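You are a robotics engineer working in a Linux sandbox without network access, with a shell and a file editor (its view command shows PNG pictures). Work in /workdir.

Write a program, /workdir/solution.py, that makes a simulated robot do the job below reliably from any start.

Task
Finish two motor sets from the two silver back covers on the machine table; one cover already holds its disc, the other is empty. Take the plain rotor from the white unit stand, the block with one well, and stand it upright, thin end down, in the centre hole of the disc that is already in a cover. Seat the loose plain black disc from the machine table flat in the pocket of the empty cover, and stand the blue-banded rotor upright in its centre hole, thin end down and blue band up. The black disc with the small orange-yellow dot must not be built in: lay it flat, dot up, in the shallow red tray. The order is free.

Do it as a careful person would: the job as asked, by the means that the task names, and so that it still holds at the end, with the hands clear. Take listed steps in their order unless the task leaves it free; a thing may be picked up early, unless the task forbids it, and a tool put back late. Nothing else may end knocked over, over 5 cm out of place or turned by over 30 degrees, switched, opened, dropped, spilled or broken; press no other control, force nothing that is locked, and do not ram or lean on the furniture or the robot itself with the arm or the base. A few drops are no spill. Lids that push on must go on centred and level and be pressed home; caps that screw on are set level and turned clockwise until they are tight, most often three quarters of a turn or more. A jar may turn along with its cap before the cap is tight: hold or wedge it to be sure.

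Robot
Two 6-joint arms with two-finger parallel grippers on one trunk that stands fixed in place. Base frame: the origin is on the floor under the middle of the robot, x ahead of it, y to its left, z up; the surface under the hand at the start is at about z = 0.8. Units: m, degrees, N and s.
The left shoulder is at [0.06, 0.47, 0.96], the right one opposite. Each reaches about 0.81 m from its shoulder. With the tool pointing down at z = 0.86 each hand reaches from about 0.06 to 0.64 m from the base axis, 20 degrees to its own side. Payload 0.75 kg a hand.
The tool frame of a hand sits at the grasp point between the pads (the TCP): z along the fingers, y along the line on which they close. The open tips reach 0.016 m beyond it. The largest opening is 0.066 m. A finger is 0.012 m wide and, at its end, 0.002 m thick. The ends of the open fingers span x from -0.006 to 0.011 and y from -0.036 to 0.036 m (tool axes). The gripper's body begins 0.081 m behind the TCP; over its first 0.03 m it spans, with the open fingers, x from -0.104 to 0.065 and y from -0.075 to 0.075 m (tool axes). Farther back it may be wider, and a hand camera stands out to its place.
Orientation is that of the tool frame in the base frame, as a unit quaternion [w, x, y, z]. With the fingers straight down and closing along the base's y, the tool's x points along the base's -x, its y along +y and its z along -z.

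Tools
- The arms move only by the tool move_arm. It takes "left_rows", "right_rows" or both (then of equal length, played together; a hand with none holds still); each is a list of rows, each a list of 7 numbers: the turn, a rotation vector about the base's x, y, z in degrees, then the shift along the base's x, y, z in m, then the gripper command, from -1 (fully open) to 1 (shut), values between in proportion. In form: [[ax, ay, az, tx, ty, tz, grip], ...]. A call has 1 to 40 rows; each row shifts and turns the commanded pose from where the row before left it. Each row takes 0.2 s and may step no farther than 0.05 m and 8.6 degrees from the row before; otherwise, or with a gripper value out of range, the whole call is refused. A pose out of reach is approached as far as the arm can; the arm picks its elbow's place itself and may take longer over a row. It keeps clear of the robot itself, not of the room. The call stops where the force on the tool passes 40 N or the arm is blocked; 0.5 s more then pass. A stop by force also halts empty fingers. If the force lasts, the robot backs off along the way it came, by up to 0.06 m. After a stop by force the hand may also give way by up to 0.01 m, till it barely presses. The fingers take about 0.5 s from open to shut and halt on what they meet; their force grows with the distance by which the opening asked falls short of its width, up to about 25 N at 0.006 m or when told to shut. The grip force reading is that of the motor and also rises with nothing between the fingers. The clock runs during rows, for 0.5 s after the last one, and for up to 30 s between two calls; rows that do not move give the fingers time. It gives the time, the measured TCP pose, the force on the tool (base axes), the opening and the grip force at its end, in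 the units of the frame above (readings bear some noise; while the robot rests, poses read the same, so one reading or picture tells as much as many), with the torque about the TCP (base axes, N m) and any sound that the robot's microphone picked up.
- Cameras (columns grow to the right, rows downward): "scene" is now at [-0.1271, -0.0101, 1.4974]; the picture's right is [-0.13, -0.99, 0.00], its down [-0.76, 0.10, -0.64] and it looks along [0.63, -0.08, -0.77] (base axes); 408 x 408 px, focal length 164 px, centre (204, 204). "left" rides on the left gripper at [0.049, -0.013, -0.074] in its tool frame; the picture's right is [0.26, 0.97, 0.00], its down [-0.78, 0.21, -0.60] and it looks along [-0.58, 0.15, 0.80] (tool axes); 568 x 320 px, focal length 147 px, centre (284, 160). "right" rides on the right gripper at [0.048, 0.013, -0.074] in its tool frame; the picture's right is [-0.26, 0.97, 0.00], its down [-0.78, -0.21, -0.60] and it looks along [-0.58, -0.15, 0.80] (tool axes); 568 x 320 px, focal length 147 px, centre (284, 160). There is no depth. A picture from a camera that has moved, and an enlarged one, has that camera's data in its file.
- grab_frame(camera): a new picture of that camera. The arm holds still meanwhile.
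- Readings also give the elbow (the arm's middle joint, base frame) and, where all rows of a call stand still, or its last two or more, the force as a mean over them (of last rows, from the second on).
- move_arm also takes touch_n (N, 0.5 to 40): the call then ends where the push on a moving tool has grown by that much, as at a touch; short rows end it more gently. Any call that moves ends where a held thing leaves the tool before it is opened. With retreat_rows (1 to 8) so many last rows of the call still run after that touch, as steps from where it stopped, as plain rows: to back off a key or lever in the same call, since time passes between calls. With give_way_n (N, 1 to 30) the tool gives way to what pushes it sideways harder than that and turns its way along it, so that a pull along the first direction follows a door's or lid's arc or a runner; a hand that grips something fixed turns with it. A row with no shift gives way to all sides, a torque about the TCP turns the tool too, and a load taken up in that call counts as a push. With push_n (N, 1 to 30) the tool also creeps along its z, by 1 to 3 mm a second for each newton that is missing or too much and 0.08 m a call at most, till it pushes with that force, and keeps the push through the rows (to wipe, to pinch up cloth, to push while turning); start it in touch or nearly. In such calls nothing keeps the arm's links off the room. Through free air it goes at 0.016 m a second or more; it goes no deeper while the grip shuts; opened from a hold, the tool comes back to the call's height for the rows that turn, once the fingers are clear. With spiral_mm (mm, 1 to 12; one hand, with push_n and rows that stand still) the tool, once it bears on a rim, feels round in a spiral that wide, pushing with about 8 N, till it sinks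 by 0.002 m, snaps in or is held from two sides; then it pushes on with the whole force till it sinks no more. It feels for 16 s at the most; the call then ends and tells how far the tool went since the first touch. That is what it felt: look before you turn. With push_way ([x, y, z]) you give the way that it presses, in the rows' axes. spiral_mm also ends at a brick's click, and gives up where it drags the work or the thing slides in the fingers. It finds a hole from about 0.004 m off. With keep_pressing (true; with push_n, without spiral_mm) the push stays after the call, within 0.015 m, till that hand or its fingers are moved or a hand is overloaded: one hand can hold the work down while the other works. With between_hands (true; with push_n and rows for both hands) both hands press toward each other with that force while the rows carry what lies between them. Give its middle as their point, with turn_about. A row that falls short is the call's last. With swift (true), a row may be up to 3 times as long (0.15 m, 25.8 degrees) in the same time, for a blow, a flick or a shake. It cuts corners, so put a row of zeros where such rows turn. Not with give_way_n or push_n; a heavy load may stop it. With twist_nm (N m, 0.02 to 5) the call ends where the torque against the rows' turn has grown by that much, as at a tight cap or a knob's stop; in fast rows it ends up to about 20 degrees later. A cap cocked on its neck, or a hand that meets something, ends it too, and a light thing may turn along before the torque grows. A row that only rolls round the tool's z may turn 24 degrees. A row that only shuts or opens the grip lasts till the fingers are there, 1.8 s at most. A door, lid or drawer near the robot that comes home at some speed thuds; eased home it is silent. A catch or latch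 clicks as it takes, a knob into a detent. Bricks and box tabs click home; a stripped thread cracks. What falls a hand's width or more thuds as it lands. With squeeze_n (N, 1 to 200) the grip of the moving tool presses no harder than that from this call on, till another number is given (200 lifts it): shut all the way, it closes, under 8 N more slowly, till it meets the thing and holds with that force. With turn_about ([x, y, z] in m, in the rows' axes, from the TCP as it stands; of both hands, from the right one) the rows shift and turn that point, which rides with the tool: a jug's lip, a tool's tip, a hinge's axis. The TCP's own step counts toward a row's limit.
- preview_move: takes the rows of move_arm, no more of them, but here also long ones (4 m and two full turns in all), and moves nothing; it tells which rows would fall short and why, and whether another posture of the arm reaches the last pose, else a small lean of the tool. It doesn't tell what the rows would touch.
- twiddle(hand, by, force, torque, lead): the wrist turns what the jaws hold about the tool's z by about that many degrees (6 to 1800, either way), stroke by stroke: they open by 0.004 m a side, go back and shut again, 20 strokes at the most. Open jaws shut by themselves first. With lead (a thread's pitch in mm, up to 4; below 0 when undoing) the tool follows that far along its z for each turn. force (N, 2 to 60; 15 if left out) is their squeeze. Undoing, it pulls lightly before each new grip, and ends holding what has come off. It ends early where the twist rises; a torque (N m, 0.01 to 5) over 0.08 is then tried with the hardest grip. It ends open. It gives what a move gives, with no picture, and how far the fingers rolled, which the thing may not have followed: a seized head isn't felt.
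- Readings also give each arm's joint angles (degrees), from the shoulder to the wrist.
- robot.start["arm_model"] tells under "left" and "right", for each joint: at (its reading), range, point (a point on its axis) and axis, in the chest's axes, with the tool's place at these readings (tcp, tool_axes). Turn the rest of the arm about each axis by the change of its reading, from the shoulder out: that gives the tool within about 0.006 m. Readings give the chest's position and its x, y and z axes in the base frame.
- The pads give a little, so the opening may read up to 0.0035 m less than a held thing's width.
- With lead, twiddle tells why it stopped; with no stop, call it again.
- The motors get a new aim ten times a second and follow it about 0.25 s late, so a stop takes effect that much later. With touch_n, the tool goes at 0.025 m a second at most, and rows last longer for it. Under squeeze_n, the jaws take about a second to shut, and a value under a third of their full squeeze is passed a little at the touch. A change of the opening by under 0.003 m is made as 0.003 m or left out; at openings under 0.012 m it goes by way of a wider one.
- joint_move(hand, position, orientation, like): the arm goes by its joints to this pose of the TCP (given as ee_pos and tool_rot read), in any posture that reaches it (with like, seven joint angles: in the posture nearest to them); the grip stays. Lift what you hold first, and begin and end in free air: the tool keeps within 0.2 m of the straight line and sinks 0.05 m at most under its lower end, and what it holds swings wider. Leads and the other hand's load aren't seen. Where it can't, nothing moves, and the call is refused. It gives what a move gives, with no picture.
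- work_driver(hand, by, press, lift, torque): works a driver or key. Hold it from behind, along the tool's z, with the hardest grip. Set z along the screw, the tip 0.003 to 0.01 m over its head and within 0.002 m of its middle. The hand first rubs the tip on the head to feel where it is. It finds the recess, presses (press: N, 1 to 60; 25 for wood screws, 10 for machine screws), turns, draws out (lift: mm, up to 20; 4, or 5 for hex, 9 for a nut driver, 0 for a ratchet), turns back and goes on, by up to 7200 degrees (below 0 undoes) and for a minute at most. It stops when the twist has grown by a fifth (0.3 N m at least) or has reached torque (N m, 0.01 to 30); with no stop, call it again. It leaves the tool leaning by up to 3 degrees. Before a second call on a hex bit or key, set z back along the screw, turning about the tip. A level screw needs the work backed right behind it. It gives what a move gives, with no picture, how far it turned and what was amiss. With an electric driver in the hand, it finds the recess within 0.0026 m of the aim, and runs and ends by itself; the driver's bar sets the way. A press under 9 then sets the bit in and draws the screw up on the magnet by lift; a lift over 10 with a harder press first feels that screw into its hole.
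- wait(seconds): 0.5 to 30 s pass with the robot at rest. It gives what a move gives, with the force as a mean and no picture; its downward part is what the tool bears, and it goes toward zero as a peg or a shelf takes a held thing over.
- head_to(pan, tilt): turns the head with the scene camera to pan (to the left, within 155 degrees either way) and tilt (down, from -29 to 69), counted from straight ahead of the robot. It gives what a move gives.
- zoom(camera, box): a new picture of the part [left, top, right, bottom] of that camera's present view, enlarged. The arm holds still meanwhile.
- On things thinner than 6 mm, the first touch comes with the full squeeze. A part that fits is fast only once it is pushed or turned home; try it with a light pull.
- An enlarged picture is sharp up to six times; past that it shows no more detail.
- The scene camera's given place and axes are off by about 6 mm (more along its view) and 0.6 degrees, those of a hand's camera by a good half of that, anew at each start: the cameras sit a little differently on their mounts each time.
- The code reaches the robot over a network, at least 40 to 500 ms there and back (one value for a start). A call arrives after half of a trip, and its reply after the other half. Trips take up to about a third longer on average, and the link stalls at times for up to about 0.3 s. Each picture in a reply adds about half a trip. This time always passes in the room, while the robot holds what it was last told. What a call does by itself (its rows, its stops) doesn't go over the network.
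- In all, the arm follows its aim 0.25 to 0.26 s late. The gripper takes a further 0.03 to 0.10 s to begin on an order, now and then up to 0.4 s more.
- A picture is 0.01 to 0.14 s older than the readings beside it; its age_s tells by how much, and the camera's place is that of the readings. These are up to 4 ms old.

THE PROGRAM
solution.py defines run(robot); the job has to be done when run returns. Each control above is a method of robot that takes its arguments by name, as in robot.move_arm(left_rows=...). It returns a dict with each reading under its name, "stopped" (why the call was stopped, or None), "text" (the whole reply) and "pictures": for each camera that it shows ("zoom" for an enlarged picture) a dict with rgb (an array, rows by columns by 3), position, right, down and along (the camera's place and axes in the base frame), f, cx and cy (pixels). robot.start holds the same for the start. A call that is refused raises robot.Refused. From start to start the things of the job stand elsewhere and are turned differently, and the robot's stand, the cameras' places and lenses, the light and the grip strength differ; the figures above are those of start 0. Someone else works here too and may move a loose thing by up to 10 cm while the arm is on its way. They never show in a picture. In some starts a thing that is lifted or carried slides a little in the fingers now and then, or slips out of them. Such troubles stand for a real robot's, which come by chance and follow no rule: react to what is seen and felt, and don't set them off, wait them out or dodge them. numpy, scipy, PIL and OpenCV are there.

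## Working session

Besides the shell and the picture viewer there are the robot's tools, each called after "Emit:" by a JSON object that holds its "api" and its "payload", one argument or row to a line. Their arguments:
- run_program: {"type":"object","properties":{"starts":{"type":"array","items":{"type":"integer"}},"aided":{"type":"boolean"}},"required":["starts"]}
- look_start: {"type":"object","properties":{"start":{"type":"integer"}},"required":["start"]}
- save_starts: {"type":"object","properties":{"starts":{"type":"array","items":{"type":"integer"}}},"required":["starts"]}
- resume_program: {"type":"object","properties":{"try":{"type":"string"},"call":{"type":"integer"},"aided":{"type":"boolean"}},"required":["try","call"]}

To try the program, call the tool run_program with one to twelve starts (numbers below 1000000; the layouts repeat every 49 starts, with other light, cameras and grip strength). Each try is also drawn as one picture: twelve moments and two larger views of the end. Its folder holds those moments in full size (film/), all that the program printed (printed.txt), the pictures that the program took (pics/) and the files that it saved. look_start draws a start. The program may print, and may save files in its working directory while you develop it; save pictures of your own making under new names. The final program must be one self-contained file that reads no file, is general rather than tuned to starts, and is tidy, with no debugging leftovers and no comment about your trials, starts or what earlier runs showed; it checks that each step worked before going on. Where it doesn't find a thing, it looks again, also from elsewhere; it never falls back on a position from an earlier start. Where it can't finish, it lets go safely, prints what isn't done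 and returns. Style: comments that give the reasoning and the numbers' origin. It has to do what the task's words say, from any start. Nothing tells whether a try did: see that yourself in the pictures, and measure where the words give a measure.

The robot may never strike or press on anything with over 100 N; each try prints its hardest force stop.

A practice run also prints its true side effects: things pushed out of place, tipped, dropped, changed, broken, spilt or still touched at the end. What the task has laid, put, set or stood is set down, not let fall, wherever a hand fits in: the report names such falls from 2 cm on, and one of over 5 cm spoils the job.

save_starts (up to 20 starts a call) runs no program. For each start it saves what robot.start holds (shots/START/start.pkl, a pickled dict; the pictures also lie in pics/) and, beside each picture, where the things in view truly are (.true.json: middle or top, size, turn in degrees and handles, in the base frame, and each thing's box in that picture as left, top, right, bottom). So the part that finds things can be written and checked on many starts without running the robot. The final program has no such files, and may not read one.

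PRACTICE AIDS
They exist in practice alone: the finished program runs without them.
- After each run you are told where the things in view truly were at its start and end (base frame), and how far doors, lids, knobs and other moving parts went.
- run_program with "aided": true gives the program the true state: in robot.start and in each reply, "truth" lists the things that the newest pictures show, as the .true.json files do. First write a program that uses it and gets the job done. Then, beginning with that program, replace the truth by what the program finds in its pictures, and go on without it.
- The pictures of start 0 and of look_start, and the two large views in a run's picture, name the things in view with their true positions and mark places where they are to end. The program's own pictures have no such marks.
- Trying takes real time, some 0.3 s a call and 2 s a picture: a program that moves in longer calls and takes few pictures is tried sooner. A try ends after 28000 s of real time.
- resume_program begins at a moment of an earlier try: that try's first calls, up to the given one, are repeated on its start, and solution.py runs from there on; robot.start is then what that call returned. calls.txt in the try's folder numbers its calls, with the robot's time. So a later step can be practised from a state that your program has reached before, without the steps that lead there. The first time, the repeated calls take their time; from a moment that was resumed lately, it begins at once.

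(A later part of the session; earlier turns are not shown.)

```bash
cd /workdir/dev && cat parts/60_world.py
```

```text
# ---------------------------------------------------------------- seeing the things

class Thing:
    """A part with its pose: on the table, in a hand (holder), or in a cover or the tray (host).

    It moves with its holder or host. Its correction is in its own axes.
    """

    def __init__(self, belief, name, shape):
        self.belief, self.name, self.bare_shape = belief, name, shape
        self.family = next(kind for kind in (Disc, Cover, Rotor, Stand, Tray) if issubclass(shape, kind))
        self.base = self.holder = self.host = self.last_pose = None
        self.is_seated = False      # a disc that is known to lie flat in its cover's pocket
        self.is_shy = False         # a hand's camera has found it where the head did not
        self.may_be_flipped = False     # a disc that has fallen, until its proper face is seen
        self.wrong = []             # places where it was believed to be and could not be had
        self.surprise = 0.0         # how far from the belief it was last seen, in standard deviations

    def put(self, pose, sigma, holder=None, host=None):
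        self.holder, self.host, self.is_shy = holder, host, False
        self.base = inverse(self.carrier_pose) @ pose
        self.belief.reset(self.name, sigma)

    def flip(self):
        """Count a held disc's other face as its top."""
        self.put(self.pose @ Disc.underside, spreads(0.5, 0.5), self.holder)

    @property
    def in_cover(self):
        return self.host is not None and self.host.family is Cover

    @property
    def shape(self):
        return SeatedDisc if is_disc(self) and self.in_cover else self.bare_shape

    @property
    def is_known(self):
        return self.base is not None

    @property
    def local(self):
        return corrected(self.base, self.belief[self.name])

    @property
    def keys(self):
        carrier = self.holder or self.host
        return [self.name] + (carrier.keys if carrier else [])

    @property
    def carrier_pose(self):
        return self.holder.tool if self.holder else self.host.pose if self.host else np.eye(4)

    @property
    def pose(self):
        return self.carrier_pose @ self.local

    @property
    def place(self):
        return self.pose[:3, 3]

    @property
    def lowest(self):
        return apply(self.pose, self.shape.surface())[:, 2].min()

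    def sliding(self, shift_mm, turn_degrees):
        """Spread of a move over the table, in the thing's axes."""
        upward = np.abs(self.pose[2, :3]).round()
        return spreads(shift_mm * (1 - upward), turn_degrees * upward)


def is_disc(thing):
    return thing.family is Disc


def is_lying(thing, pose):
    return not is_disc(thing) and abs(pose[2, 2]) < 0.5


class Eye:
    """A camera; it takes enlarged pictures of given places."""

    def __init__(self, robot, belief, arm, arms):
        self.robot, self.belief, self.arm, self.arms_in_view = robot, belief, arm, [arm] if arm else arms
        self.name = arm.side if arm else "scene"
        self.whole = View(robot.start["pictures"][self.name])
        self.keys = arm.keys if arm else ["scene"]
        if not arm:
            belief.reset("scene", spreads((6, 6, 10), 0.6))     # as the task states

    @property
    def pose(self):
        if self.arm:
            return self.arm.tool @ self.arm.camera_in_tool
        return corrected(self.whole.read_pose, self.belief["scene"])

    def bounds(self, points):
        """Corners of the part of the whole picture in which these points lie."""
        pixels = np.clip(self.whole.project(apply(inverse(self.pose), points)), 0, self.whole.size)
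        return pixels.min(0), pixels.max(0)

    def zoom(self, corner, size):
        picture = self.robot.zoom(camera=self.name, box=np.r_[corner, corner + size].tolist())["pictures"]["zoom"]
        if self.arm:        # it may have crept on since its last reading
            self.arm.note_pose(View(picture).read_pose @ inverse(self.arm.mount))
        return picture

    def masked(self, view):
        """The view with those fingers marked that are nearer than what they hold."""
        view.hidden[:] = 0
        for arm in self.arms_in_view:
            tool = inverse(self.pose) @ arm.tool
            for finger in Gripper.on_both(Gripper.HULL, arm.opening):
                if np.linalg.norm(apply(tool, finger).mean(0)) < np.linalg.norm(tool[:3, 3]):
                    hull = cv2.convexHull(np.rint(view.project(apply(tool, finger))).astype(np.int32))
                    cv2.fillConvexPoly(view.hidden, hull, 1)
                    cv2.polylines(view.hidden, [hull], True, 1, thickness=9)
        return view

    def close_up(self, points, margin):
        """The points with a margin (px of the whole picture), enlarged six times at the most."""
        low, high = self.bounds(points)
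        size = self.whole.size * np.clip(((high - low + 2 * margin) / self.whole.size).max(), 1 / 6, 1)
        return self.masked(View(self.zoom(np.clip((low + high - size) / 2, 0, self.whole.size - size), size)))

    def panorama(self, points):
        """Enlarged tiles joined to one picture; each is scaled to the whole picture's exposure."""
        size = self.whole.size // (4 if self.arm else 6)
        low, high = self.bounds(points)
        counts = np.clip(np.ceil((high - low) / size), 1, self.whole.size // size).astype(int)
        first = np.clip((low + high - counts * size) // 2, 0, self.whole.size - counts * size).astype(int)
        whole = self.robot.grab_frame(camera=self.name)["pictures"][self.name]["rgb"]
        corners = [first + size * [i, j] for j in range(counts[1]) for i in range(counts[0])]
        tiles = [self.zoom(corner, size) for corner in corners]
        parts = [tile["rgb"] * whole[v:v + size[1], u:u + size[0]].mean() / tile["rgb"].mean()
                 for tile, (u, v) in zip(tiles, corners)]
        rows = [np.hstack(parts[k:k + counts[0]]) for k in range(0, len(parts), counts[0])]
        return self.masked(View({**tiles[0], "rgb": np.vstack(rows).astype(np.float32)}))


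class World:
    """The arms, the cameras and the things, and all looking."""

    LOW, HIGH = np.array([(0.21, -0.54), (0.81, 0.54)])     # the part of the table that the hands reach

    def __init__(self, robot):
        self.belief = belief = Belief()
        self.arms = [Arm(robot, belief, side) for side in ("right", "left")]
        self.eyes = {arm: Eye(robot, belief, arm, self.arms) for arm in [None] + self.arms}
        self.measured, self.front = set(), self.find_front(self.eyes[None].whole)
        self.things = [Thing(belief, name, shape) for name, shape in (
            ("stand", FullStand), ("tray", Tray), ("filled cover", FullCover), ("empty cover", EmptyCover),
            ("built-in disc", Disc), ("plain disc", Disc), ("dotted disc", Disc),
            ("blue-banded rotor", BlueRotor), ("plain rotor", Rotor))]
        (self.stand, self.tray, self.filled_cover, self.empty_cover, self.built_in_disc,
         self.plain_disc, self.dotted_disc, self.blue_rotor, self.plain_rotor) = self.things
        self.built_in_disc.is_seated = True

    @classmethod
    def cells(cls, size):
        """The middles of the squares that cover the searched part of the table, on the floor."""
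        return np.array(list(itertools.product(*map(np.arange, cls.LOW + size / 2, cls.HIGH, (size, size)), [0])))

    @staticmethod
    def find_front(view):
        """The x of the table's near edge: where the head's picture grows brighter all across."""
        xs, ys = np.meshgrid(np.arange(0.17, 0.4, 2 * MM), np.arange(-0.25, 0.25, 0.01), indexing="ij")
        points = apply(inverse(view.read_pose), np.stack([xs, ys, 0 * xs + TABLE_Z], -1))
        brightness = sample(view.rgb, view.project(points)).mean(2)
        steps = np.median(brightness[10:] - brightness[:-10], axis=1)
        return xs[5:-5, 0][steps > 0.8 * steps.max()].mean()

    def known(self, *left_out):
        return [thing for thing in self.things if thing.is_known and thing not in left_out]

    def with_contents(self, thing):
        return [thing] + [part for part in self.things if part.host is thing]

    def lose(self, thing):
        """Its place is no longer known. It may only be hidden, so the arms keep off where it stood."""
        for part in reversed(self.with_contents(thing)):
            if is_disc(part):       # it may lie over the bearing
                self.empty_cover.bare_shape = Cover
            if part.holder:
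                part.holder.held = None
            part.last_pose = None if part.holder or part.is_shy else part.pose
            part.base = part.holder = part.host = None

    def doubt(self, thing):
        """Give up a thing's place, and trust that place less in later searches."""
        thing.wrong.append(thing.place)
        self.lose(thing)

    @staticmethod
    def seat(disc, cover):
        """Note that a disc lies flat in a pocket, somewhere within its play."""
        disc.is_seated, cover.bare_shape = True, Cover
        disc.put(cover.pose @ Cover.seat, spreads((1.5, 1.5, 0.2), (0.1, 0.1, 0)), host=cover)

    def screens(self, thing):
        """The neighbours that may hide part of a thing."""
        return [(inverse(other.pose) @ thing.pose, other.shape.cylinders) for other in self.known(thing)
                if len(other.shape.cylinders) and np.linalg.norm(other.place - thing.place) < 0.25]

    def expect(self, eye, thing):
        """The thing's pose before a camera: as a function of the belief, its blocks, and its spread."""
        def pose_of():
            return inverse(eye.pose) @ thing.pose
        keys = list(dict.fromkeys(eye.keys + thing.keys))
        jacobian = self.belief.linearise(pose_of, keys)[1]
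        return pose_of, keys, jacobian @ self.belief.cov @ jacobian.T

    def match(self, view, eye, thing):
        """The thing's outline fitted near where it is believed to be, or None if it is not there."""
        pose_of, _, spread = self.expect(eye, thing)
        screens = self.screens(thing)
        fit = best_fit(view, lambda pose: thing.shape.edges(pose, screens), pose_of(), spread, thing.shape.misfit)
        # Lying, a bare rotor mirrors the table, so that its flanks may not show at all.
        least = 0.33 if thing is self.plain_rotor and is_lying(thing, thing.pose) else Fit.FIRM
        return fit if fit and fit.support > least and fit.surprise < 5.5 else None

    def measure(self, view, eye, thing):
        fit = self.match(view, eye, thing)
        if fit:
            self.belief.update(*self.expect(eye, thing)[:2], fit)
            thing.surprise = fit.surprise
        return fit

    def sweep(self, view, eye, thing):
        """Poses on the table at which the picture looks like a thing, the likeliest first."""
        shape, peaks, poses = thing.shape, [], []
        above = view.from_above(eye.pose, self.LOW - 0.12, self.HIGH + 0.12, 0.85 * MM)
        for cell, yaw in itertools.product(self.cells(shape.cell), shape.yaws):
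            pose = inverse(above.read_pose) @ frame(cell, rot(yaw * UP)) @ shape.resting
            points, pixels, normals, looks = in_picture(above, shape.edges(pose)[::2], pose)
            if len(pixels) > 12:
                per_metre = above.f / points[:, 2].mean()
                reach = (shape.cell / 2 + 2 * MM) * per_metre
                scores, shifts = above.score_shifts(pixels, normals, looks, reach, 1.2, 2, evened(normals))
                is_peak = (scores > 0.2) & (scores == cv2.dilate(scores, np.ones((21, 21))))
                peaks += [(score, pose, shift / per_metre) for score, shift in zip(scores[is_peak], shifts[is_peak])]
        twins = [inverse(other.pose) for other in self.known(thing) if other.family is thing.family]
        for _, pose, shift in sorted(peaks, key=lambda peak: -peak[0])[:3000]:
            pose = above.read_pose @ shifted(pose, np.r_[shift, 0])
            if (len(poses) < 12 and pose[0, 3] > self.front - 15 * MM
                    and all(np.linalg.norm((pose - other) @ [0, 0, 0.03, 1]) > 0.02 for other in poses)
                    and all(shape.gap((into @ pose)[None, :3, 3]) > 5 * MM for into in twins)
                    and shape.has_colour(view, inverse(eye.pose) @ pose)):
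                poses.append(pose)
        return poses

    def in_view(self, arm, thing, view=None):
        """The outline points of a thing and its contents that a camera should see, in its frame."""
        eye, points = self.eyes[arm], []
        view = view or eye.masked(eye.whole)
        for part in self.with_contents(thing):
            pose = inverse(eye.pose) @ part.pose
            points.append(in_picture(view, part.shape.edges(pose, self.screens(part)), pose)[0])
        return np.vstack(points)

    def look(self, arm, thing):
        """Measure a thing with a hand's camera, or the head's; whether it shows where it should.

        What a hand holds is measured in the same picture, which ties the two together best.
        So is what a cover holds, which shows that the cover is there as well as its outline does.
        """
        eye, points = self.eyes[arm], self.in_view(arm, thing)
        if len(points) < 20:
            return False
        pose_of, _, spread = self.expect(eye, thing)
        rates = eye.whole.pixel_rates(points, pose_of()[:3, 3])
        margin = 3 + 3 * np.sqrt(np.einsum("nki,ij,nkj->nk", rates, spread, rates).max())
        view = eye.close_up(apply(eye.pose, points), margin)
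        shows = any([self.measure(view, eye, part) for part in self.with_contents(thing)])
        for load in self.known(thing):
            if load.holder and len(self.in_view(arm, load, view)) > 0.6 * len(self.in_view(arm, load)):
                self.measure(view, eye, load)
        return shows

    def confirm(self, arm, thing):
        """Look at a thing that may have shifted. False if it is out of the camera's view.

        A wider second look comes before giving it up. So it does if a held thing has moved at all
        clearly: it has then mostly moved much farther than the first fit dared to follow.
        """
        if len(self.in_view(arm, thing)) < 20:
            return False
        shows = False
        for width in (1, 5):
            if thing.holder:    # the pads fix it across the jaws; it can slide and swing between them
                self.belief.loosen(thing.name, width * spreads((1.5, 0.15, 1.5), (0.8, 2.5, 0)))
            else:
                self.belief.loosen(thing.name, width * thing.sliding(1.5, 1.5))
            shows = self.look(arm, thing) or shows
            if shows and (width > 1 or not thing.holder or thing.surprise < 1.5):
                return True
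        if not thing.holder:
            self.doubt(thing)
        elif thing.family is Rotor:
            self.find_in_hand(arm)
        raise Trouble(f"the {self.eyes[arm].name} camera does not show the {thing.name} where it should be")

    def is_face_up(self, arm):
        """Whether a held disc shows the face with the two screws. They stand out by 70 grey
        levels or more; the underside is plain black."""
        eye, spots = self.eyes[arm], apply(arm.held.pose, Disc.spots)
        view = eye.close_up(spots, 10)
        specks = cv2.subtract(cv2.blur(view.rgb, (3, 3)), cv2.medianBlur(view.rgb, 31))
        return sample(specks, view.project(apply(inverse(eye.pose), spots))[None]).mean(2).max() > 35

    def find_in_hand(self, arm):
        """Search with both cameras for a rotor that has slid or swung far in the fingers.

        The opening tells which of its steps they hold. It has swung toward hanging, or its foot
        has dragged. If no camera shows it, the least change is supposed.
        """
        rotor, before, sigma = arm.held, arm.held.pose, spreads((5, 0.5, 5), (1.5, 6, 0))
        hanging = angle_about([0, 1, 0], rotor.local[:3, 2], arm.tool[2, :3])
        swings = np.arange(min(0, hanging) // (15 * DEG) - 1, max(0, hanging) // (15 * DEG) + 3) * 15 * DEG
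        guesses = sorted((arm.tool @ frame(Gripper.PAD, rot([0, swing, 0]) @ rotor.local[:3, :3]) @ frame(-height * UP)
                          for swing in swings for height in Rotor.heights_for(arm.opening)),
                         key=lambda guess: np.linalg.norm((guess - before) @ Rotor.foot[:, 3]))
        points = np.vstack([apply(guess, Rotor.surface()) for guess in guesses])
        views = [(eye.close_up(points, 3), eye) for eye in (self.eyes[None], self.eyes[arm])]

        def support(guess):
            rotor.put(guess, sigma, arm)
            return sum(fit.support - 0.01 * fit.surprise ** 2 for view in views if (fit := self.match(*view, rotor)))

        rotor.put(max(guesses, key=support), sigma, arm)
        arm.held_width = arm.opening
        for view in views:
            self.measure(*view, rotor)

    def look_round(self, arm, count, *left_out):
        """Measure the things nearest to a hand. They are its landmarks and its obstacles."""
        near = sorted((thing for thing in self.known(self.tray, *left_out) if not (thing.holder or thing.host)),
                      key=lambda thing: np.linalg.norm(thing.place - arm.tool[:3, 3]))
        for thing in near:
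            if count and self.look(arm, thing):
                count -= 1

    def measure_fingers(self, arm):
        """Find the camera's true place on the hand from where it sees the fingertips, once."""
        def pose_of():
            return inverse(arm.camera_in_tool)
        if arm in self.measured:
            return
        rows, eye, keys = Gripper.outline(arm.opening), self.eyes[arm], arm.keys[2:]
        view = eye.close_up(apply(arm.tool, rows[:, :3]), 10)
        view.hidden[:] = 0
        pose, jacobian = self.belief.linearise(pose_of, keys)
        for width in (1, 2):
            fit = best_fit(view, lambda _: rows, pose, width ** 2 * jacobian @ self.belief.cov @ jacobian.T)
            if fit and fit.support > 0.8:
                self.belief.update(pose_of, keys, fit)
                self.measured.add(arm)
                return

    def is_free(self, thing, pose, least):
        """Whether a disc or rotor at this pose would be at least so far from the other things."""
        return thing.family not in (Disc, Rotor) or all(
            other.shape.gap(apply(inverse(other.pose) @ pose, thing.shape.surface())).min() > least
            for other in self.known(thing))

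    def is_itself(self, view, thing, pose):
        """Tell look-alikes apart by their colour, the dot and the band."""
        if not thing.shape.has_colour(view, pose, self.screens(thing)):
            return False
        if thing is self.plain_disc:
            return not Disc.has_dot(view, pose)
        if thing is self.dotted_disc:   # dot down, it is the disc that is left over
            return Disc.has_dot(view, pose) or thing.may_be_flipped and self.plain_disc.is_known
        return thing is not self.plain_rotor or not BlueRotor.has_colour(view, pose)

    def whereabouts(self, view, eye, thing):
        """Groups of guesses for a missing thing: (pose, host, how far it may slide, whether it may slope).

        A thing that has fallen may lie on another, and aslant. That is the last thing to suppose.
        """
        def raised(pose, height):
            """Nearer to the camera, on the same line of sight."""
            sight = (eye.pose - pose)[:3, 3]
            return shifted(pose, sight * height / sight[2])

        covers = [cover for cover in (self.filled_cover, self.empty_cover) if cover.is_known]
        stands = [self.stand] if self.stand.is_known else []
        if thing.family is Rotor:
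            yield [(cover.pose @ Rotor.on_foot, cover, 0.7, False) for cover in covers]
            yield [(stand.pose @ Stand.seat, None, 8, False) for stand in stands]
        swept = [(pose, None) for pose in self.sweep(view, eye, thing)]
        if is_disc(thing) and self.tray.is_known:
            swept = [(raised(pose, Tray.FLOOR), self.tray) if Tray.holds(inverse(self.tray.pose) @ pose)
                     else (pose, None) for pose, _ in swept]
        yield [(pose, host, 8, False) for pose, host in swept if self.is_free(thing, pose, -8 * MM)]
        if thing.family not in (Disc, Rotor):
            return
        yield [(raised(pose, Stand.TOP), None, 8, False) for (pose, _), stand in itertools.product(swept, stands)
               if np.hypot(*(raised(pose, Stand.TOP) - stand.pose)[:2, 3]) < 1.3 * Stand.HALF]
        if is_disc(thing):
            yield [(shifted(cover.pose @ Cover.seat, 5 * MM * UP), cover, 8, True) for cover in covers]
        else:       # with its foot only in the disc, a rotor leans by 17 degrees
            yield [(cover.pose @ frame(Cover.FLOOR * UP, rot(axis * 17 * DEG)) @ Rotor.on_foot, cover, 3, True)
                   for cover in covers for axis in circle(10)]
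        yield [(raised(pose, height * MM), host, 8, True) for pose, host in swept for height in (8, 24, 40)]

    def find(self, view, eye, thing):
        """Search a picture for a thing whose place is not known."""
        def suppose(pose, host, play, slopes):
            thing.put(pose, spreads(0.3, 0.2), host=host)
            self.belief.loosen(thing.name, thing.sliding(play, 0.75 * play))
            if slopes:
                self.belief.loosen(thing.name, spreads(4 if host else 8, (8, 8, 0)))

        def is_mistaken(twin, place):
            """A disc may lie on a seated one, but then not on the same line of sight."""
            if twin.is_seated:
                return np.linalg.norm(np.cross(twin.place - place, unit(place - eye.pose[:3, 3]))) < 8 * MM
            return np.linalg.norm(twin.place - place) < 0.035

        def credit(fit, slopes):
            """The support, less what chance adds to an outline that may slope, and less for each
            time that the place has proved wrong. In a coarse or cut view clutter fits too."""
            pose = eye.pose @ fit.pose
            place = pose[:3, 3]
            rows = thing.shape.edges(fit.pose, self.screens(thing))
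            whole = max(len(rows), 0.75 * len(thing.shape.edges(fit.pose)))
            if (fit.pose[2, 3] / view.f > 1.4 * MM or len(in_picture(view, rows, fit.pose)[0]) < 0.8 * whole
                    or not self.is_itself(view, thing, fit.pose)
                    or is_lying(thing, pose) and not self.is_free(thing, pose, -12 * MM)
                    or any(is_mistaken(other, place) for other in self.known(thing) if other.family is thing.family)):
                return 0.0
            wrong = sum(np.linalg.norm(place - other) < 0.04 for other in thing.wrong)
            return fit.even_support - 0.07 * slopes - 0.04 * wrong

        found, most = [], 0.0
        for group in self.whereabouts(view, eye, thing):
            for guess in group:
                suppose(*guess)
                fit = self.match(view, eye, thing)
                if fit and (worth := credit(fit, guess[3])) > 0.45:
                    away = 0 if thing.last_pose is None else np.linalg.norm((guess[0] - thing.last_pose)[:3, 3])
                    found.append((worth - 0.01 * fit.surprise ** 2 - away, guess, fit))
                    most = max(most, worth)
            thing.base = thing.host = None
            if most > thing.shape.sure:
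                break
        if found:
            _, (*guess, slopes), fit = max(found, key=lambda entry: entry[0])
            suppose(*guess, slopes)
            if not thing.in_cover:      # the guess is from this same picture, so it is no knowledge
                self.belief.loosen(thing.name, thing.sliding(100, 30))
            self.belief.update(*self.expect(eye, thing)[:2], fit)
            if thing is self.dotted_disc:       # on its dot it slopes by 4 degrees
                thing.may_be_flipped = not Disc.has_dot(view, fit.pose)
                slopes = slopes or thing.may_be_flipped
            if slopes:      # one view does not settle that
                self.belief.loosen(thing.name, spreads(4, (5, 5, 0)))
            thing.is_shy = eye.arm is not None

    def survey(self, arm=None, recheck=True):
        """Search the table from the head or from a hand for what is missing. With recheck, each
        thing is first looked for at its last place, unless its neighbours hide most of it."""
        eye = self.eyes[arm]
        view = eye.panorama(np.vstack([self.cells(0.12) + (x, 0, TABLE_Z) for x in (-0.05, 0.2)]))    # for what stands out
        for thing in self.things if recheck else ():
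            if thing.is_known and thing.shape is not SeatedDisc:
                pose = inverse(eye.pose) @ thing.pose
                is_bare = len(thing.shape.edges(pose, self.screens(thing))) > 0.6 * len(thing.shape.edges(pose))
                if not thing.in_cover:
                    self.belief.loosen(thing.name, thing.sliding(2, 2))
                if not self.measure(view, eye, thing) and is_bare and not thing.is_shy:
                    self.lose(thing)
        cover_of = {self.built_in_disc: self.filled_cover, self.plain_disc: self.empty_cover}
        for thing in self.things:
            if thing.is_known:
                continue
            if thing is self.plain_rotor and self.stand.shape is FullStand:
                if self.stand.is_known:         # they have been found as one, and now go their own ways
                    self.stand.bare_shape = Stand
                    thing.put(self.stand.pose @ Stand.seat, spreads((4, 4, 0.3), (0.2, 0.2, 0)))
                    self.measure(view, eye, thing)
            elif not thing.is_seated:
                self.find(view, eye, thing)
            elif cover_of[thing].is_known:      # it stays in its pocket, though a rotor may hide it
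                self.seat(thing, cover_of[thing])
                self.measure(view, eye, thing)
```

```bash
cd /workdir/dev && cat parts/70_plans.py
```

```text
# ---------------------------------------------------------------- choosing grips and ways

HEADINGS = [rot(angle * DEG * UP) for angle in range(0, 360, 15)]
ROLLS = [rot(angle * DEG * UP) for angle in (0, -12, 12)]   # round a lying rotor, till a fingertip meets the table
RIM_BELOW_TIPS = 2.5 * MM   # a gripped disc stands out this far below the fingertips


def opening_for(thing):
    """Discs need the whole opening; a rotor gets 7 mm a side, which fits between neighbours."""
    return 66 * MM if is_disc(thing) else 2 * Rotor.RADIUS + 14 * MM


def grips_of(thing):
    """Tool poses in a thing's frame, the jaws along its y, each with a penalty in mm of room."""
    grips = []
    if is_disc(thing):
        for lean in (5, 15, 25, 35, 45):    # leaning reaches farther, but holds less of the rim
            axes = attitude(0, lean * DEG)
            lowest = axes @ [Gripper.TIP_X[1], 0, Gripper.TIP]
            contact = axes @ [(1.2 + lean / 15) * MM, 0, Gripper.TIP]
            place = -contact[0], 0, RIM_BELOW_TIPS - Disc.THICKNESS - lowest[2]
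            grips.append((frame(place, axes), 0.15 * abs(lean - 12)))
        return grips
    # A rotor is held at its centre of mass, 5 mm up the body. At about 50 degrees of lean the
    # camera sees the foot and the hole, and the hand's body clears the rotor's top.
    for lean in (40, 45, 50, 55, 60, 65, 75, 90, 110):
        axes = attitude(0, lean * DEG)
        grips.append((frame(5 * MM * UP - axes @ Gripper.PAD, axes), 0.1 * abs(lean - 48) + 0.25 * max(0, lean - 55)))
    return grips


def way_out(thing, pose, tool):
    """The shift that takes the open fingers just clear of a thing."""
    if is_disc(thing):
        return 15 * MM * pose[:3, 2]
    return 42 * MM * UP if is_lying(thing, pose) else -52 * MM * tool[:3, 2]


class Berth:
    """Where a thing is to be set down: poses whose places count from an anchor, if there is one."""

    def __init__(self, anchor, poses, touching=(), rise=35 * MM):
        self.anchor, self.poses, self.touching, self.rise = anchor, poses, touching, rise

    def pose(self, choice, height=0.0):
        return shifted(choice, (self.anchor.place if self.anchor else 0) + height * UP)


class Planner:
    """Picks hands, grips and ways by the room that they leave."""

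    AMPLE, LEAST = 15 * MM, -2 * MM     # a neighbour that is nudged by 2 mm comes to no harm
    POOR, DETOUR = -3, 5                # a merit at which a detour is weighed, and what that costs
    MEETING = 0.48, 0.0, 1.1            # between the shoulders, so high that level hands clear a rotor

    def __init__(self, world):
        self.world, self.tried = world, collections.Counter()

    def room(self, arm, joints, opening, load=None, touching=(), floor=0.0):
        """The least gap between the arm and the things. load is (thing, its pose in the tool).

        Fingers and load may touch the things named. Unknown things on the table (racks, a scale)
        are flat, so a floor above the table keeps the arm off them.
        """
        tool, (_, axis_points, _) = arm.tool_at(joints), arm.chain.forward(joints)
        shares = np.linspace(0, 1, 7)[:, None]
        links = np.vstack([axis_points[2] + shares * (axis_points[4] - axis_points[2]),
                           apply(tool, np.outer([-0.15, -0.18], UP))])
        body = np.vstack([np.c_[apply(tool, Gripper.BODY[:, :3]), Gripper.BODY[:, 3]],
                          np.c_[links, np.full(len(links), 42 * MM)]])
        hand = Gripper.fingers(opening)
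        if load:
            hand = np.vstack([hand, apply(load[1], load[0].shape.surface())])
        hand = apply(tool, hand)
        gaps = [(body[:, 2] - body[:, 3]).min() - TABLE_Z - 22 * MM, hand[:, 2].min() - floor]
        for thing in self.world.things:
            pose = thing.pose if thing.is_known else thing.last_pose
            if pose is None or (load and thing is load[0]):
                continue
            into = inverse(pose)
            gaps.append((thing.shape.gap(apply(into, body[:, :3])) - body[:, 3]).min())
            if thing not in touching and np.linalg.norm((pose - tool)[:3, 3]) < 0.3:
                gaps.append(thing.shape.gap(apply(into, hand)).min())
        return min(gaps)

    @staticmethod
    def strain(joints, tool):
        """What counts against a posture (in mm of room): a straight wrist, a straight elbow (its
        friction then reads as a force that stops the arm), long rolls, and a hand that points
        back from beyond the parts, where the machine's controls are."""
        _, _, elbow, roll, bend, spin = np.abs(joints) / DEG
        return (9 * max(0, 2 - elbow / 24) + 8 * max(0, 1.8 - bend / 20) + roll / 35 + spin / 60
                + 10 * max(0, -tool[0, 2]))

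    def blindness(self, arm, joints, tool):
        """The same for a rotor's insertion, which the head has to see from the side and past the forearm."""
        head, points = self.world.eyes[None].pose[:3, 3], arm.chain.forward(joints)[1]
        sight = unit(tool[:3, 3] - head)
        sideways = abs(np.sin(bearing(sight) - bearing(tool[:3, 0])))
        past = np.linalg.norm(np.cross(np.linspace(points[2], points[4], 7) - head, sight), axis=1).min()
        return 15 * max(0, 0.8 - sideways) + 6 * max(0, 1 - past / 0.15)

    def way_in(self, arm, thing, pose, grip):
        """A lying rotor that is too far out to be lifted is first drawn in over the table.

        Gives the shoulder's overload after the best such shift, and the shift.
        """
        options, load = [], (thing, inverse(grip))
        for angle in 0, 30, -30, 60, -60:
            for shift in np.outer(np.arange(0, 0.17, 0.015), -rot(angle * DEG * UP)[:, 0]):
                joints = arm.joints_for(shifted(pose @ grip, shift), 10 * DEG)
                if joints is None:
                    break
                room = self.room(arm, joints, 2 * Rotor.RADIUS, load)
                if not shift.any():
                    least = min(4 * MM, room - 2 * MM)      # it may lie against something already
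                elif room < least or pose[0, 3] + shift[0] < self.world.front + 60 * MM:
                    break
                options.append((arm.overload(joints, thing), shift))
                if options[-1][0] < -0.5:
                    break
        return min(options, default=(np.inf, 0 * UP),
                   key=lambda option: max(option[0], -0.5) + 3 * np.abs(option[1]).sum())

    def merit(self, arm, thing, pose, grip, rise, touching, taking):
        """Room at a grip on a thing in this pose (mm), less the strain of the posture."""
        tool = pose @ grip
        out = way_out(thing, pose, tool)
        postures = [arm.joints_for(shifted(tool, shift)) for shift in (0, out, rise * UP)]
        if any(joints is None for joints in postures):
            return -np.inf
        load = None if taking else (thing, inverse(grip))
        room = self.room(arm, postures[0], opening_for(thing), load, (thing, *touching))
        if room < self.LEAST:
            return -np.inf
        overload, strain = arm.overload(postures[0], thing), max(self.strain(joints, tool) for joints in postures)
        if is_lying(thing, pose):
            if taking and overload > -0.5:
                overload, shift = self.way_in(arm, thing, pose, grip)
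                strain += 20 * np.linalg.norm(shift) + 15 * max(0, overload - 0.3)
        elif overload > -0.3:       # to swing round the thing the hand must be aslant
            aslant = np.cross(unit((tool[:3, 3] - arm.chain.shoulder) * [1, 1, 0]), tool[:3, 2])[2]
            strain += 30 * max(0, 0.4 - abs(aslant))
        if not (taking or is_disc(thing) or is_lying(thing, pose)):
            strain += self.blindness(arm, postures[0], tool)
        return min(room, self.AMPLE) / MM - strain - 3 * max(0, overload + 0.5) - 6 * max(0, overload - 1.5)

    def best_stance(self, arm, thing, pose, grip):
        """The turn about the thing's own axis from which it is best taken: (merit, turn)."""
        turns = zip(ROLLS, (0, 4, 4)) if is_lying(thing, pose) else zip(HEADINGS, itertools.repeat(0))
        return max(((self.merit(arm, thing, pose @ frame(axes=turn), grip, 45 * MM, (), True) - penalty, frame(axes=turn))
                    for turn, penalty in turns), key=lambda option: option[0])

    def best_choice(self, arm, thing, grip, berth):
        """The pose of a berth that is best reached with a grip: (merit, pose)."""
        return max(((self.merit(arm, thing, berth.pose(choice), grip, berth.rise, berth.touching, False), choice)
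                    for choice in berth.poses), key=lambda option: option[0], default=(-np.inf, None))

    def plan(self, thing, berth):
        """The best (arm, grip, stance) to take a thing with, and a spare berth if it is better
        laid there first and taken anew. None if no hand can take it.

        The harder end of a way counts most, and a grip that has failed before counts less.
        """
        grips = grips_of(thing)
        hands = [(arm, number) for arm in self.world.arms for number in range(len(grips))]

        def best_hand(takings, settings):
            return max(((0.7 * min(takings[hand], settings[hand]) + 0.15 * (takings[hand] + settings[hand])
                         - grips[hand[1]][1] - 2 * self.tried[thing, hand], hand) for hand in hands),
                       key=lambda option: option[0])

        def takings_at(pose, which=hands):
            return {hand: self.best_stance(hand[0], thing, pose, grips[hand[1]][0])[0] if hand in which else -np.inf
                    for hand in hands}

        def settings_at(place, which=hands):
            return {hand: self.best_choice(hand[0], thing, grips[hand[1]][0], place)[0] if hand in which else -np.inf
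                    for hand in hands}

        takings, settings = takings_at(thing.pose), settings_at(berth)
        (merit, hand), spare = best_hand(takings, settings), None
        if merit < self.POOR:
            can_take, can_set = ([hand for hand in hands if merits[hand] > -np.inf] for merits in (takings, settings))
            for place in self.spare_berths(thing):
                first, first_hand = best_hand(takings, settings_at(place, can_take))
                if first - self.DETOUR > merit:
                    second = best_hand(takings_at(place.poses[0], can_set), settings)[0]
                    if min(first, second) - self.DETOUR > merit:
                        merit, hand, spare = min(first, second) - self.DETOUR, first_hand, place
        if merit == -np.inf:
            return None
        self.tried[thing, hand] += 1
        arm, grip = hand[0], grips[hand[1]][0]
        return (arm, grip, self.best_stance(arm, thing, thing.pose, grip)[1]), spare

    def meeting(self, giver, taker):
        """How one hand best holds a disc on edge for the other, their jaws crossed: its pose, and
        the taker's grip and stance on its underside."""
        disc, grip, options = giver.held, grips_of(giver.held)[2][0], []
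        on_edge = rot([-np.sign(giver.chain.shoulder[1]) * np.pi / 2, 0, 0])
        for turn, across in itertools.product(HEADINGS, HEADINGS[6::12]):
            pose, stance = frame(self.MEETING, on_edge @ turn), frame(axes=across)
            giving = self.merit(giver, disc, pose, inverse(disc.local), 0, (), False)
            taking = self.merit(taker, disc, pose @ Disc.underside @ stance, grip, 0, (), True)
            options.append((min(giving, taking), pose, stance))
        merit, pose, stance = max(options, key=lambda option: option[0])
        if merit == -np.inf:
            raise Trouble("the hands cannot meet")
        return pose, grip, stance

    def pointer(self, places, touching):
        """The arm and the tool's axes with which the fingertips best reach all these places."""
        options = []
        for arm, turn, lean in itertools.product(self.world.arms, HEADINGS, (5, 20, 35)):
            axes = turn @ attitude(0, lean * DEG)
            postures = [arm.joints_for(frame(place, axes) @ inverse(Gripper.POINT)) for place in places]
            if all(joints is not None for joints in postures):
                room = min(self.AMPLE, *(self.room(arm, joints, 0, touching=touching) for joints in postures))
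                if room > self.LEAST:
                    options.append((room / MM - self.strain(postures[0], axes) - 0.1 * lean, (arm, axes)))
        if not options:
            raise Trouble("no fingertip gets there")
        return max(options, key=lambda option: option[0])[1]

    def spare_berths(self, thing):
        """Free places on the near part of the table, between the arms. A disc's turn is left open."""
        world = self.world
        for place in itertools.product(world.front + np.array([0.07, 0.11]), np.arange(-0.2, 0.21, 0.08), [0]):
            poses = [frame(place, turn) @ thing.family.resting for turn in HEADINGS[::2]]
            for choices in [poses] if is_disc(thing) else [[pose] for pose in poses]:
                if (world.is_free(thing, choices[0], 15 * MM)
                        and apply(choices[0], thing.shape.surface())[:, 0].min() > world.front):
                    yield Berth(None, choices)

    def rise_to_clear(self, thing):
        """How far a held thing has to go straight up to be free of the table and its neighbours."""
        for rise in np.arange(0, 80, 5) * MM:
            if (thing.lowest + rise > TABLE_Z + 35 * MM
                    and self.world.is_free(thing, shifted(thing.pose, rise * UP), 15 * MM)):
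                break
        return rise

    def free_room(self, arm, joints, floor=10 * MM):
        """The room on a way. A load stays over the table, in case it slips."""
        if not arm.held:
            return self.room(arm, joints, arm.opening, floor=TABLE_Z + floor)
        return min(self.room(arm, joints, arm.opening, (arm.held, arm.held.local), floor=TABLE_Z + floor),
                   arm.tool_at(joints)[0, 3] - self.world.front - 10 * MM)

    def is_clear(self, arm, tool):
        joints = arm.joints_for(tool)
        return joints is not None and self.free_room(arm, joints) > 0

    def relieve(self, arm):
        """Draw a load in with wrist and elbow until the shoulder can lift it."""
        steps = np.array([(0, 0, *step, 0) for step in itertools.product((-1, 0, 1), (-4, 0, 4), (-3, 0, 3))]) * DEG
        path, least = [arm.joints], min(self.free_room(arm, arm.joints, 25 * MM), 15 * MM) - 2 * MM
        while arm.overload(path[-1]) > -0.2:
            now = arm.overload(path[-1])
            lighter = (joints for joints in sorted(path[-1] + steps, key=arm.overload)
                       if arm.overload(joints) < now - 0.01 and arm.in_range(joints, 3 * DEG))
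            onward = next((joints for joints in lighter if self.free_room(arm, joints, 25 * MM) > least), None)
            if onward is None:
                break
            path.append(onward)
        if len(path) > 1:
            arm.follow(path[1:])

    def travel(self, arm, goal):
        """Go by the joints, raising the shoulder at either end no more than the way needs."""
        if arm.held:
            self.relieve(arm)
        start, end = arm.joints, arm.joints_for(goal, 10 * DEG)
        if end is None:
            raise Trouble(f"the {arm.side} arm does not reach")
        ends = np.array([arm.tool[:3, 3], goal[:3, 3]])
        at_ends = np.array([self.free_room(arm, start), self.free_room(arm, end)])
        shoulder, best = np.eye(6)[1] * DEG, (-np.inf, None)
        for first, last in sorted(itertools.product((0, 3, 6, 10, 15, 22, 30), repeat=2), key=sum):
            corners, path, spare = [start, start - first * shoulder, end - last * shoulder, end], [start], np.inf
            for a, b in zip(corners, corners[1:]):      # rows of 4 degrees a joint, 2 at the arm's root
                count = int(np.ceil(np.abs((b - a) / [2, 2, 2.5, 4, 4, 5]).max() / DEG))
                path += [a + (b - a) * (k + 1) / count for k in range(count)]
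            for before, joints in zip(path, path[1:]):  # 25 mm to spare, or less close to an end that has less
                away = np.linalg.norm(ends - arm.tool_at(joints)[:3, 3], axis=1)
                spare = min(spare, self.free_room(arm, joints) - min(25 * MM, *(at_ends + 0.25 * away - 3 * MM)),
                            np.inf if arm.can_go(before, joints) else -14 * MM)
                if spare < best[0]:
                    break
            best = max(best, (spare, path[1:]), key=lambda option: option[0])
            if spare >= 0:
                break
        if best[0] < -15 * MM:
            raise Trouble(f"the {arm.side} arm has no clear way")
        arm.follow(best[1])
```

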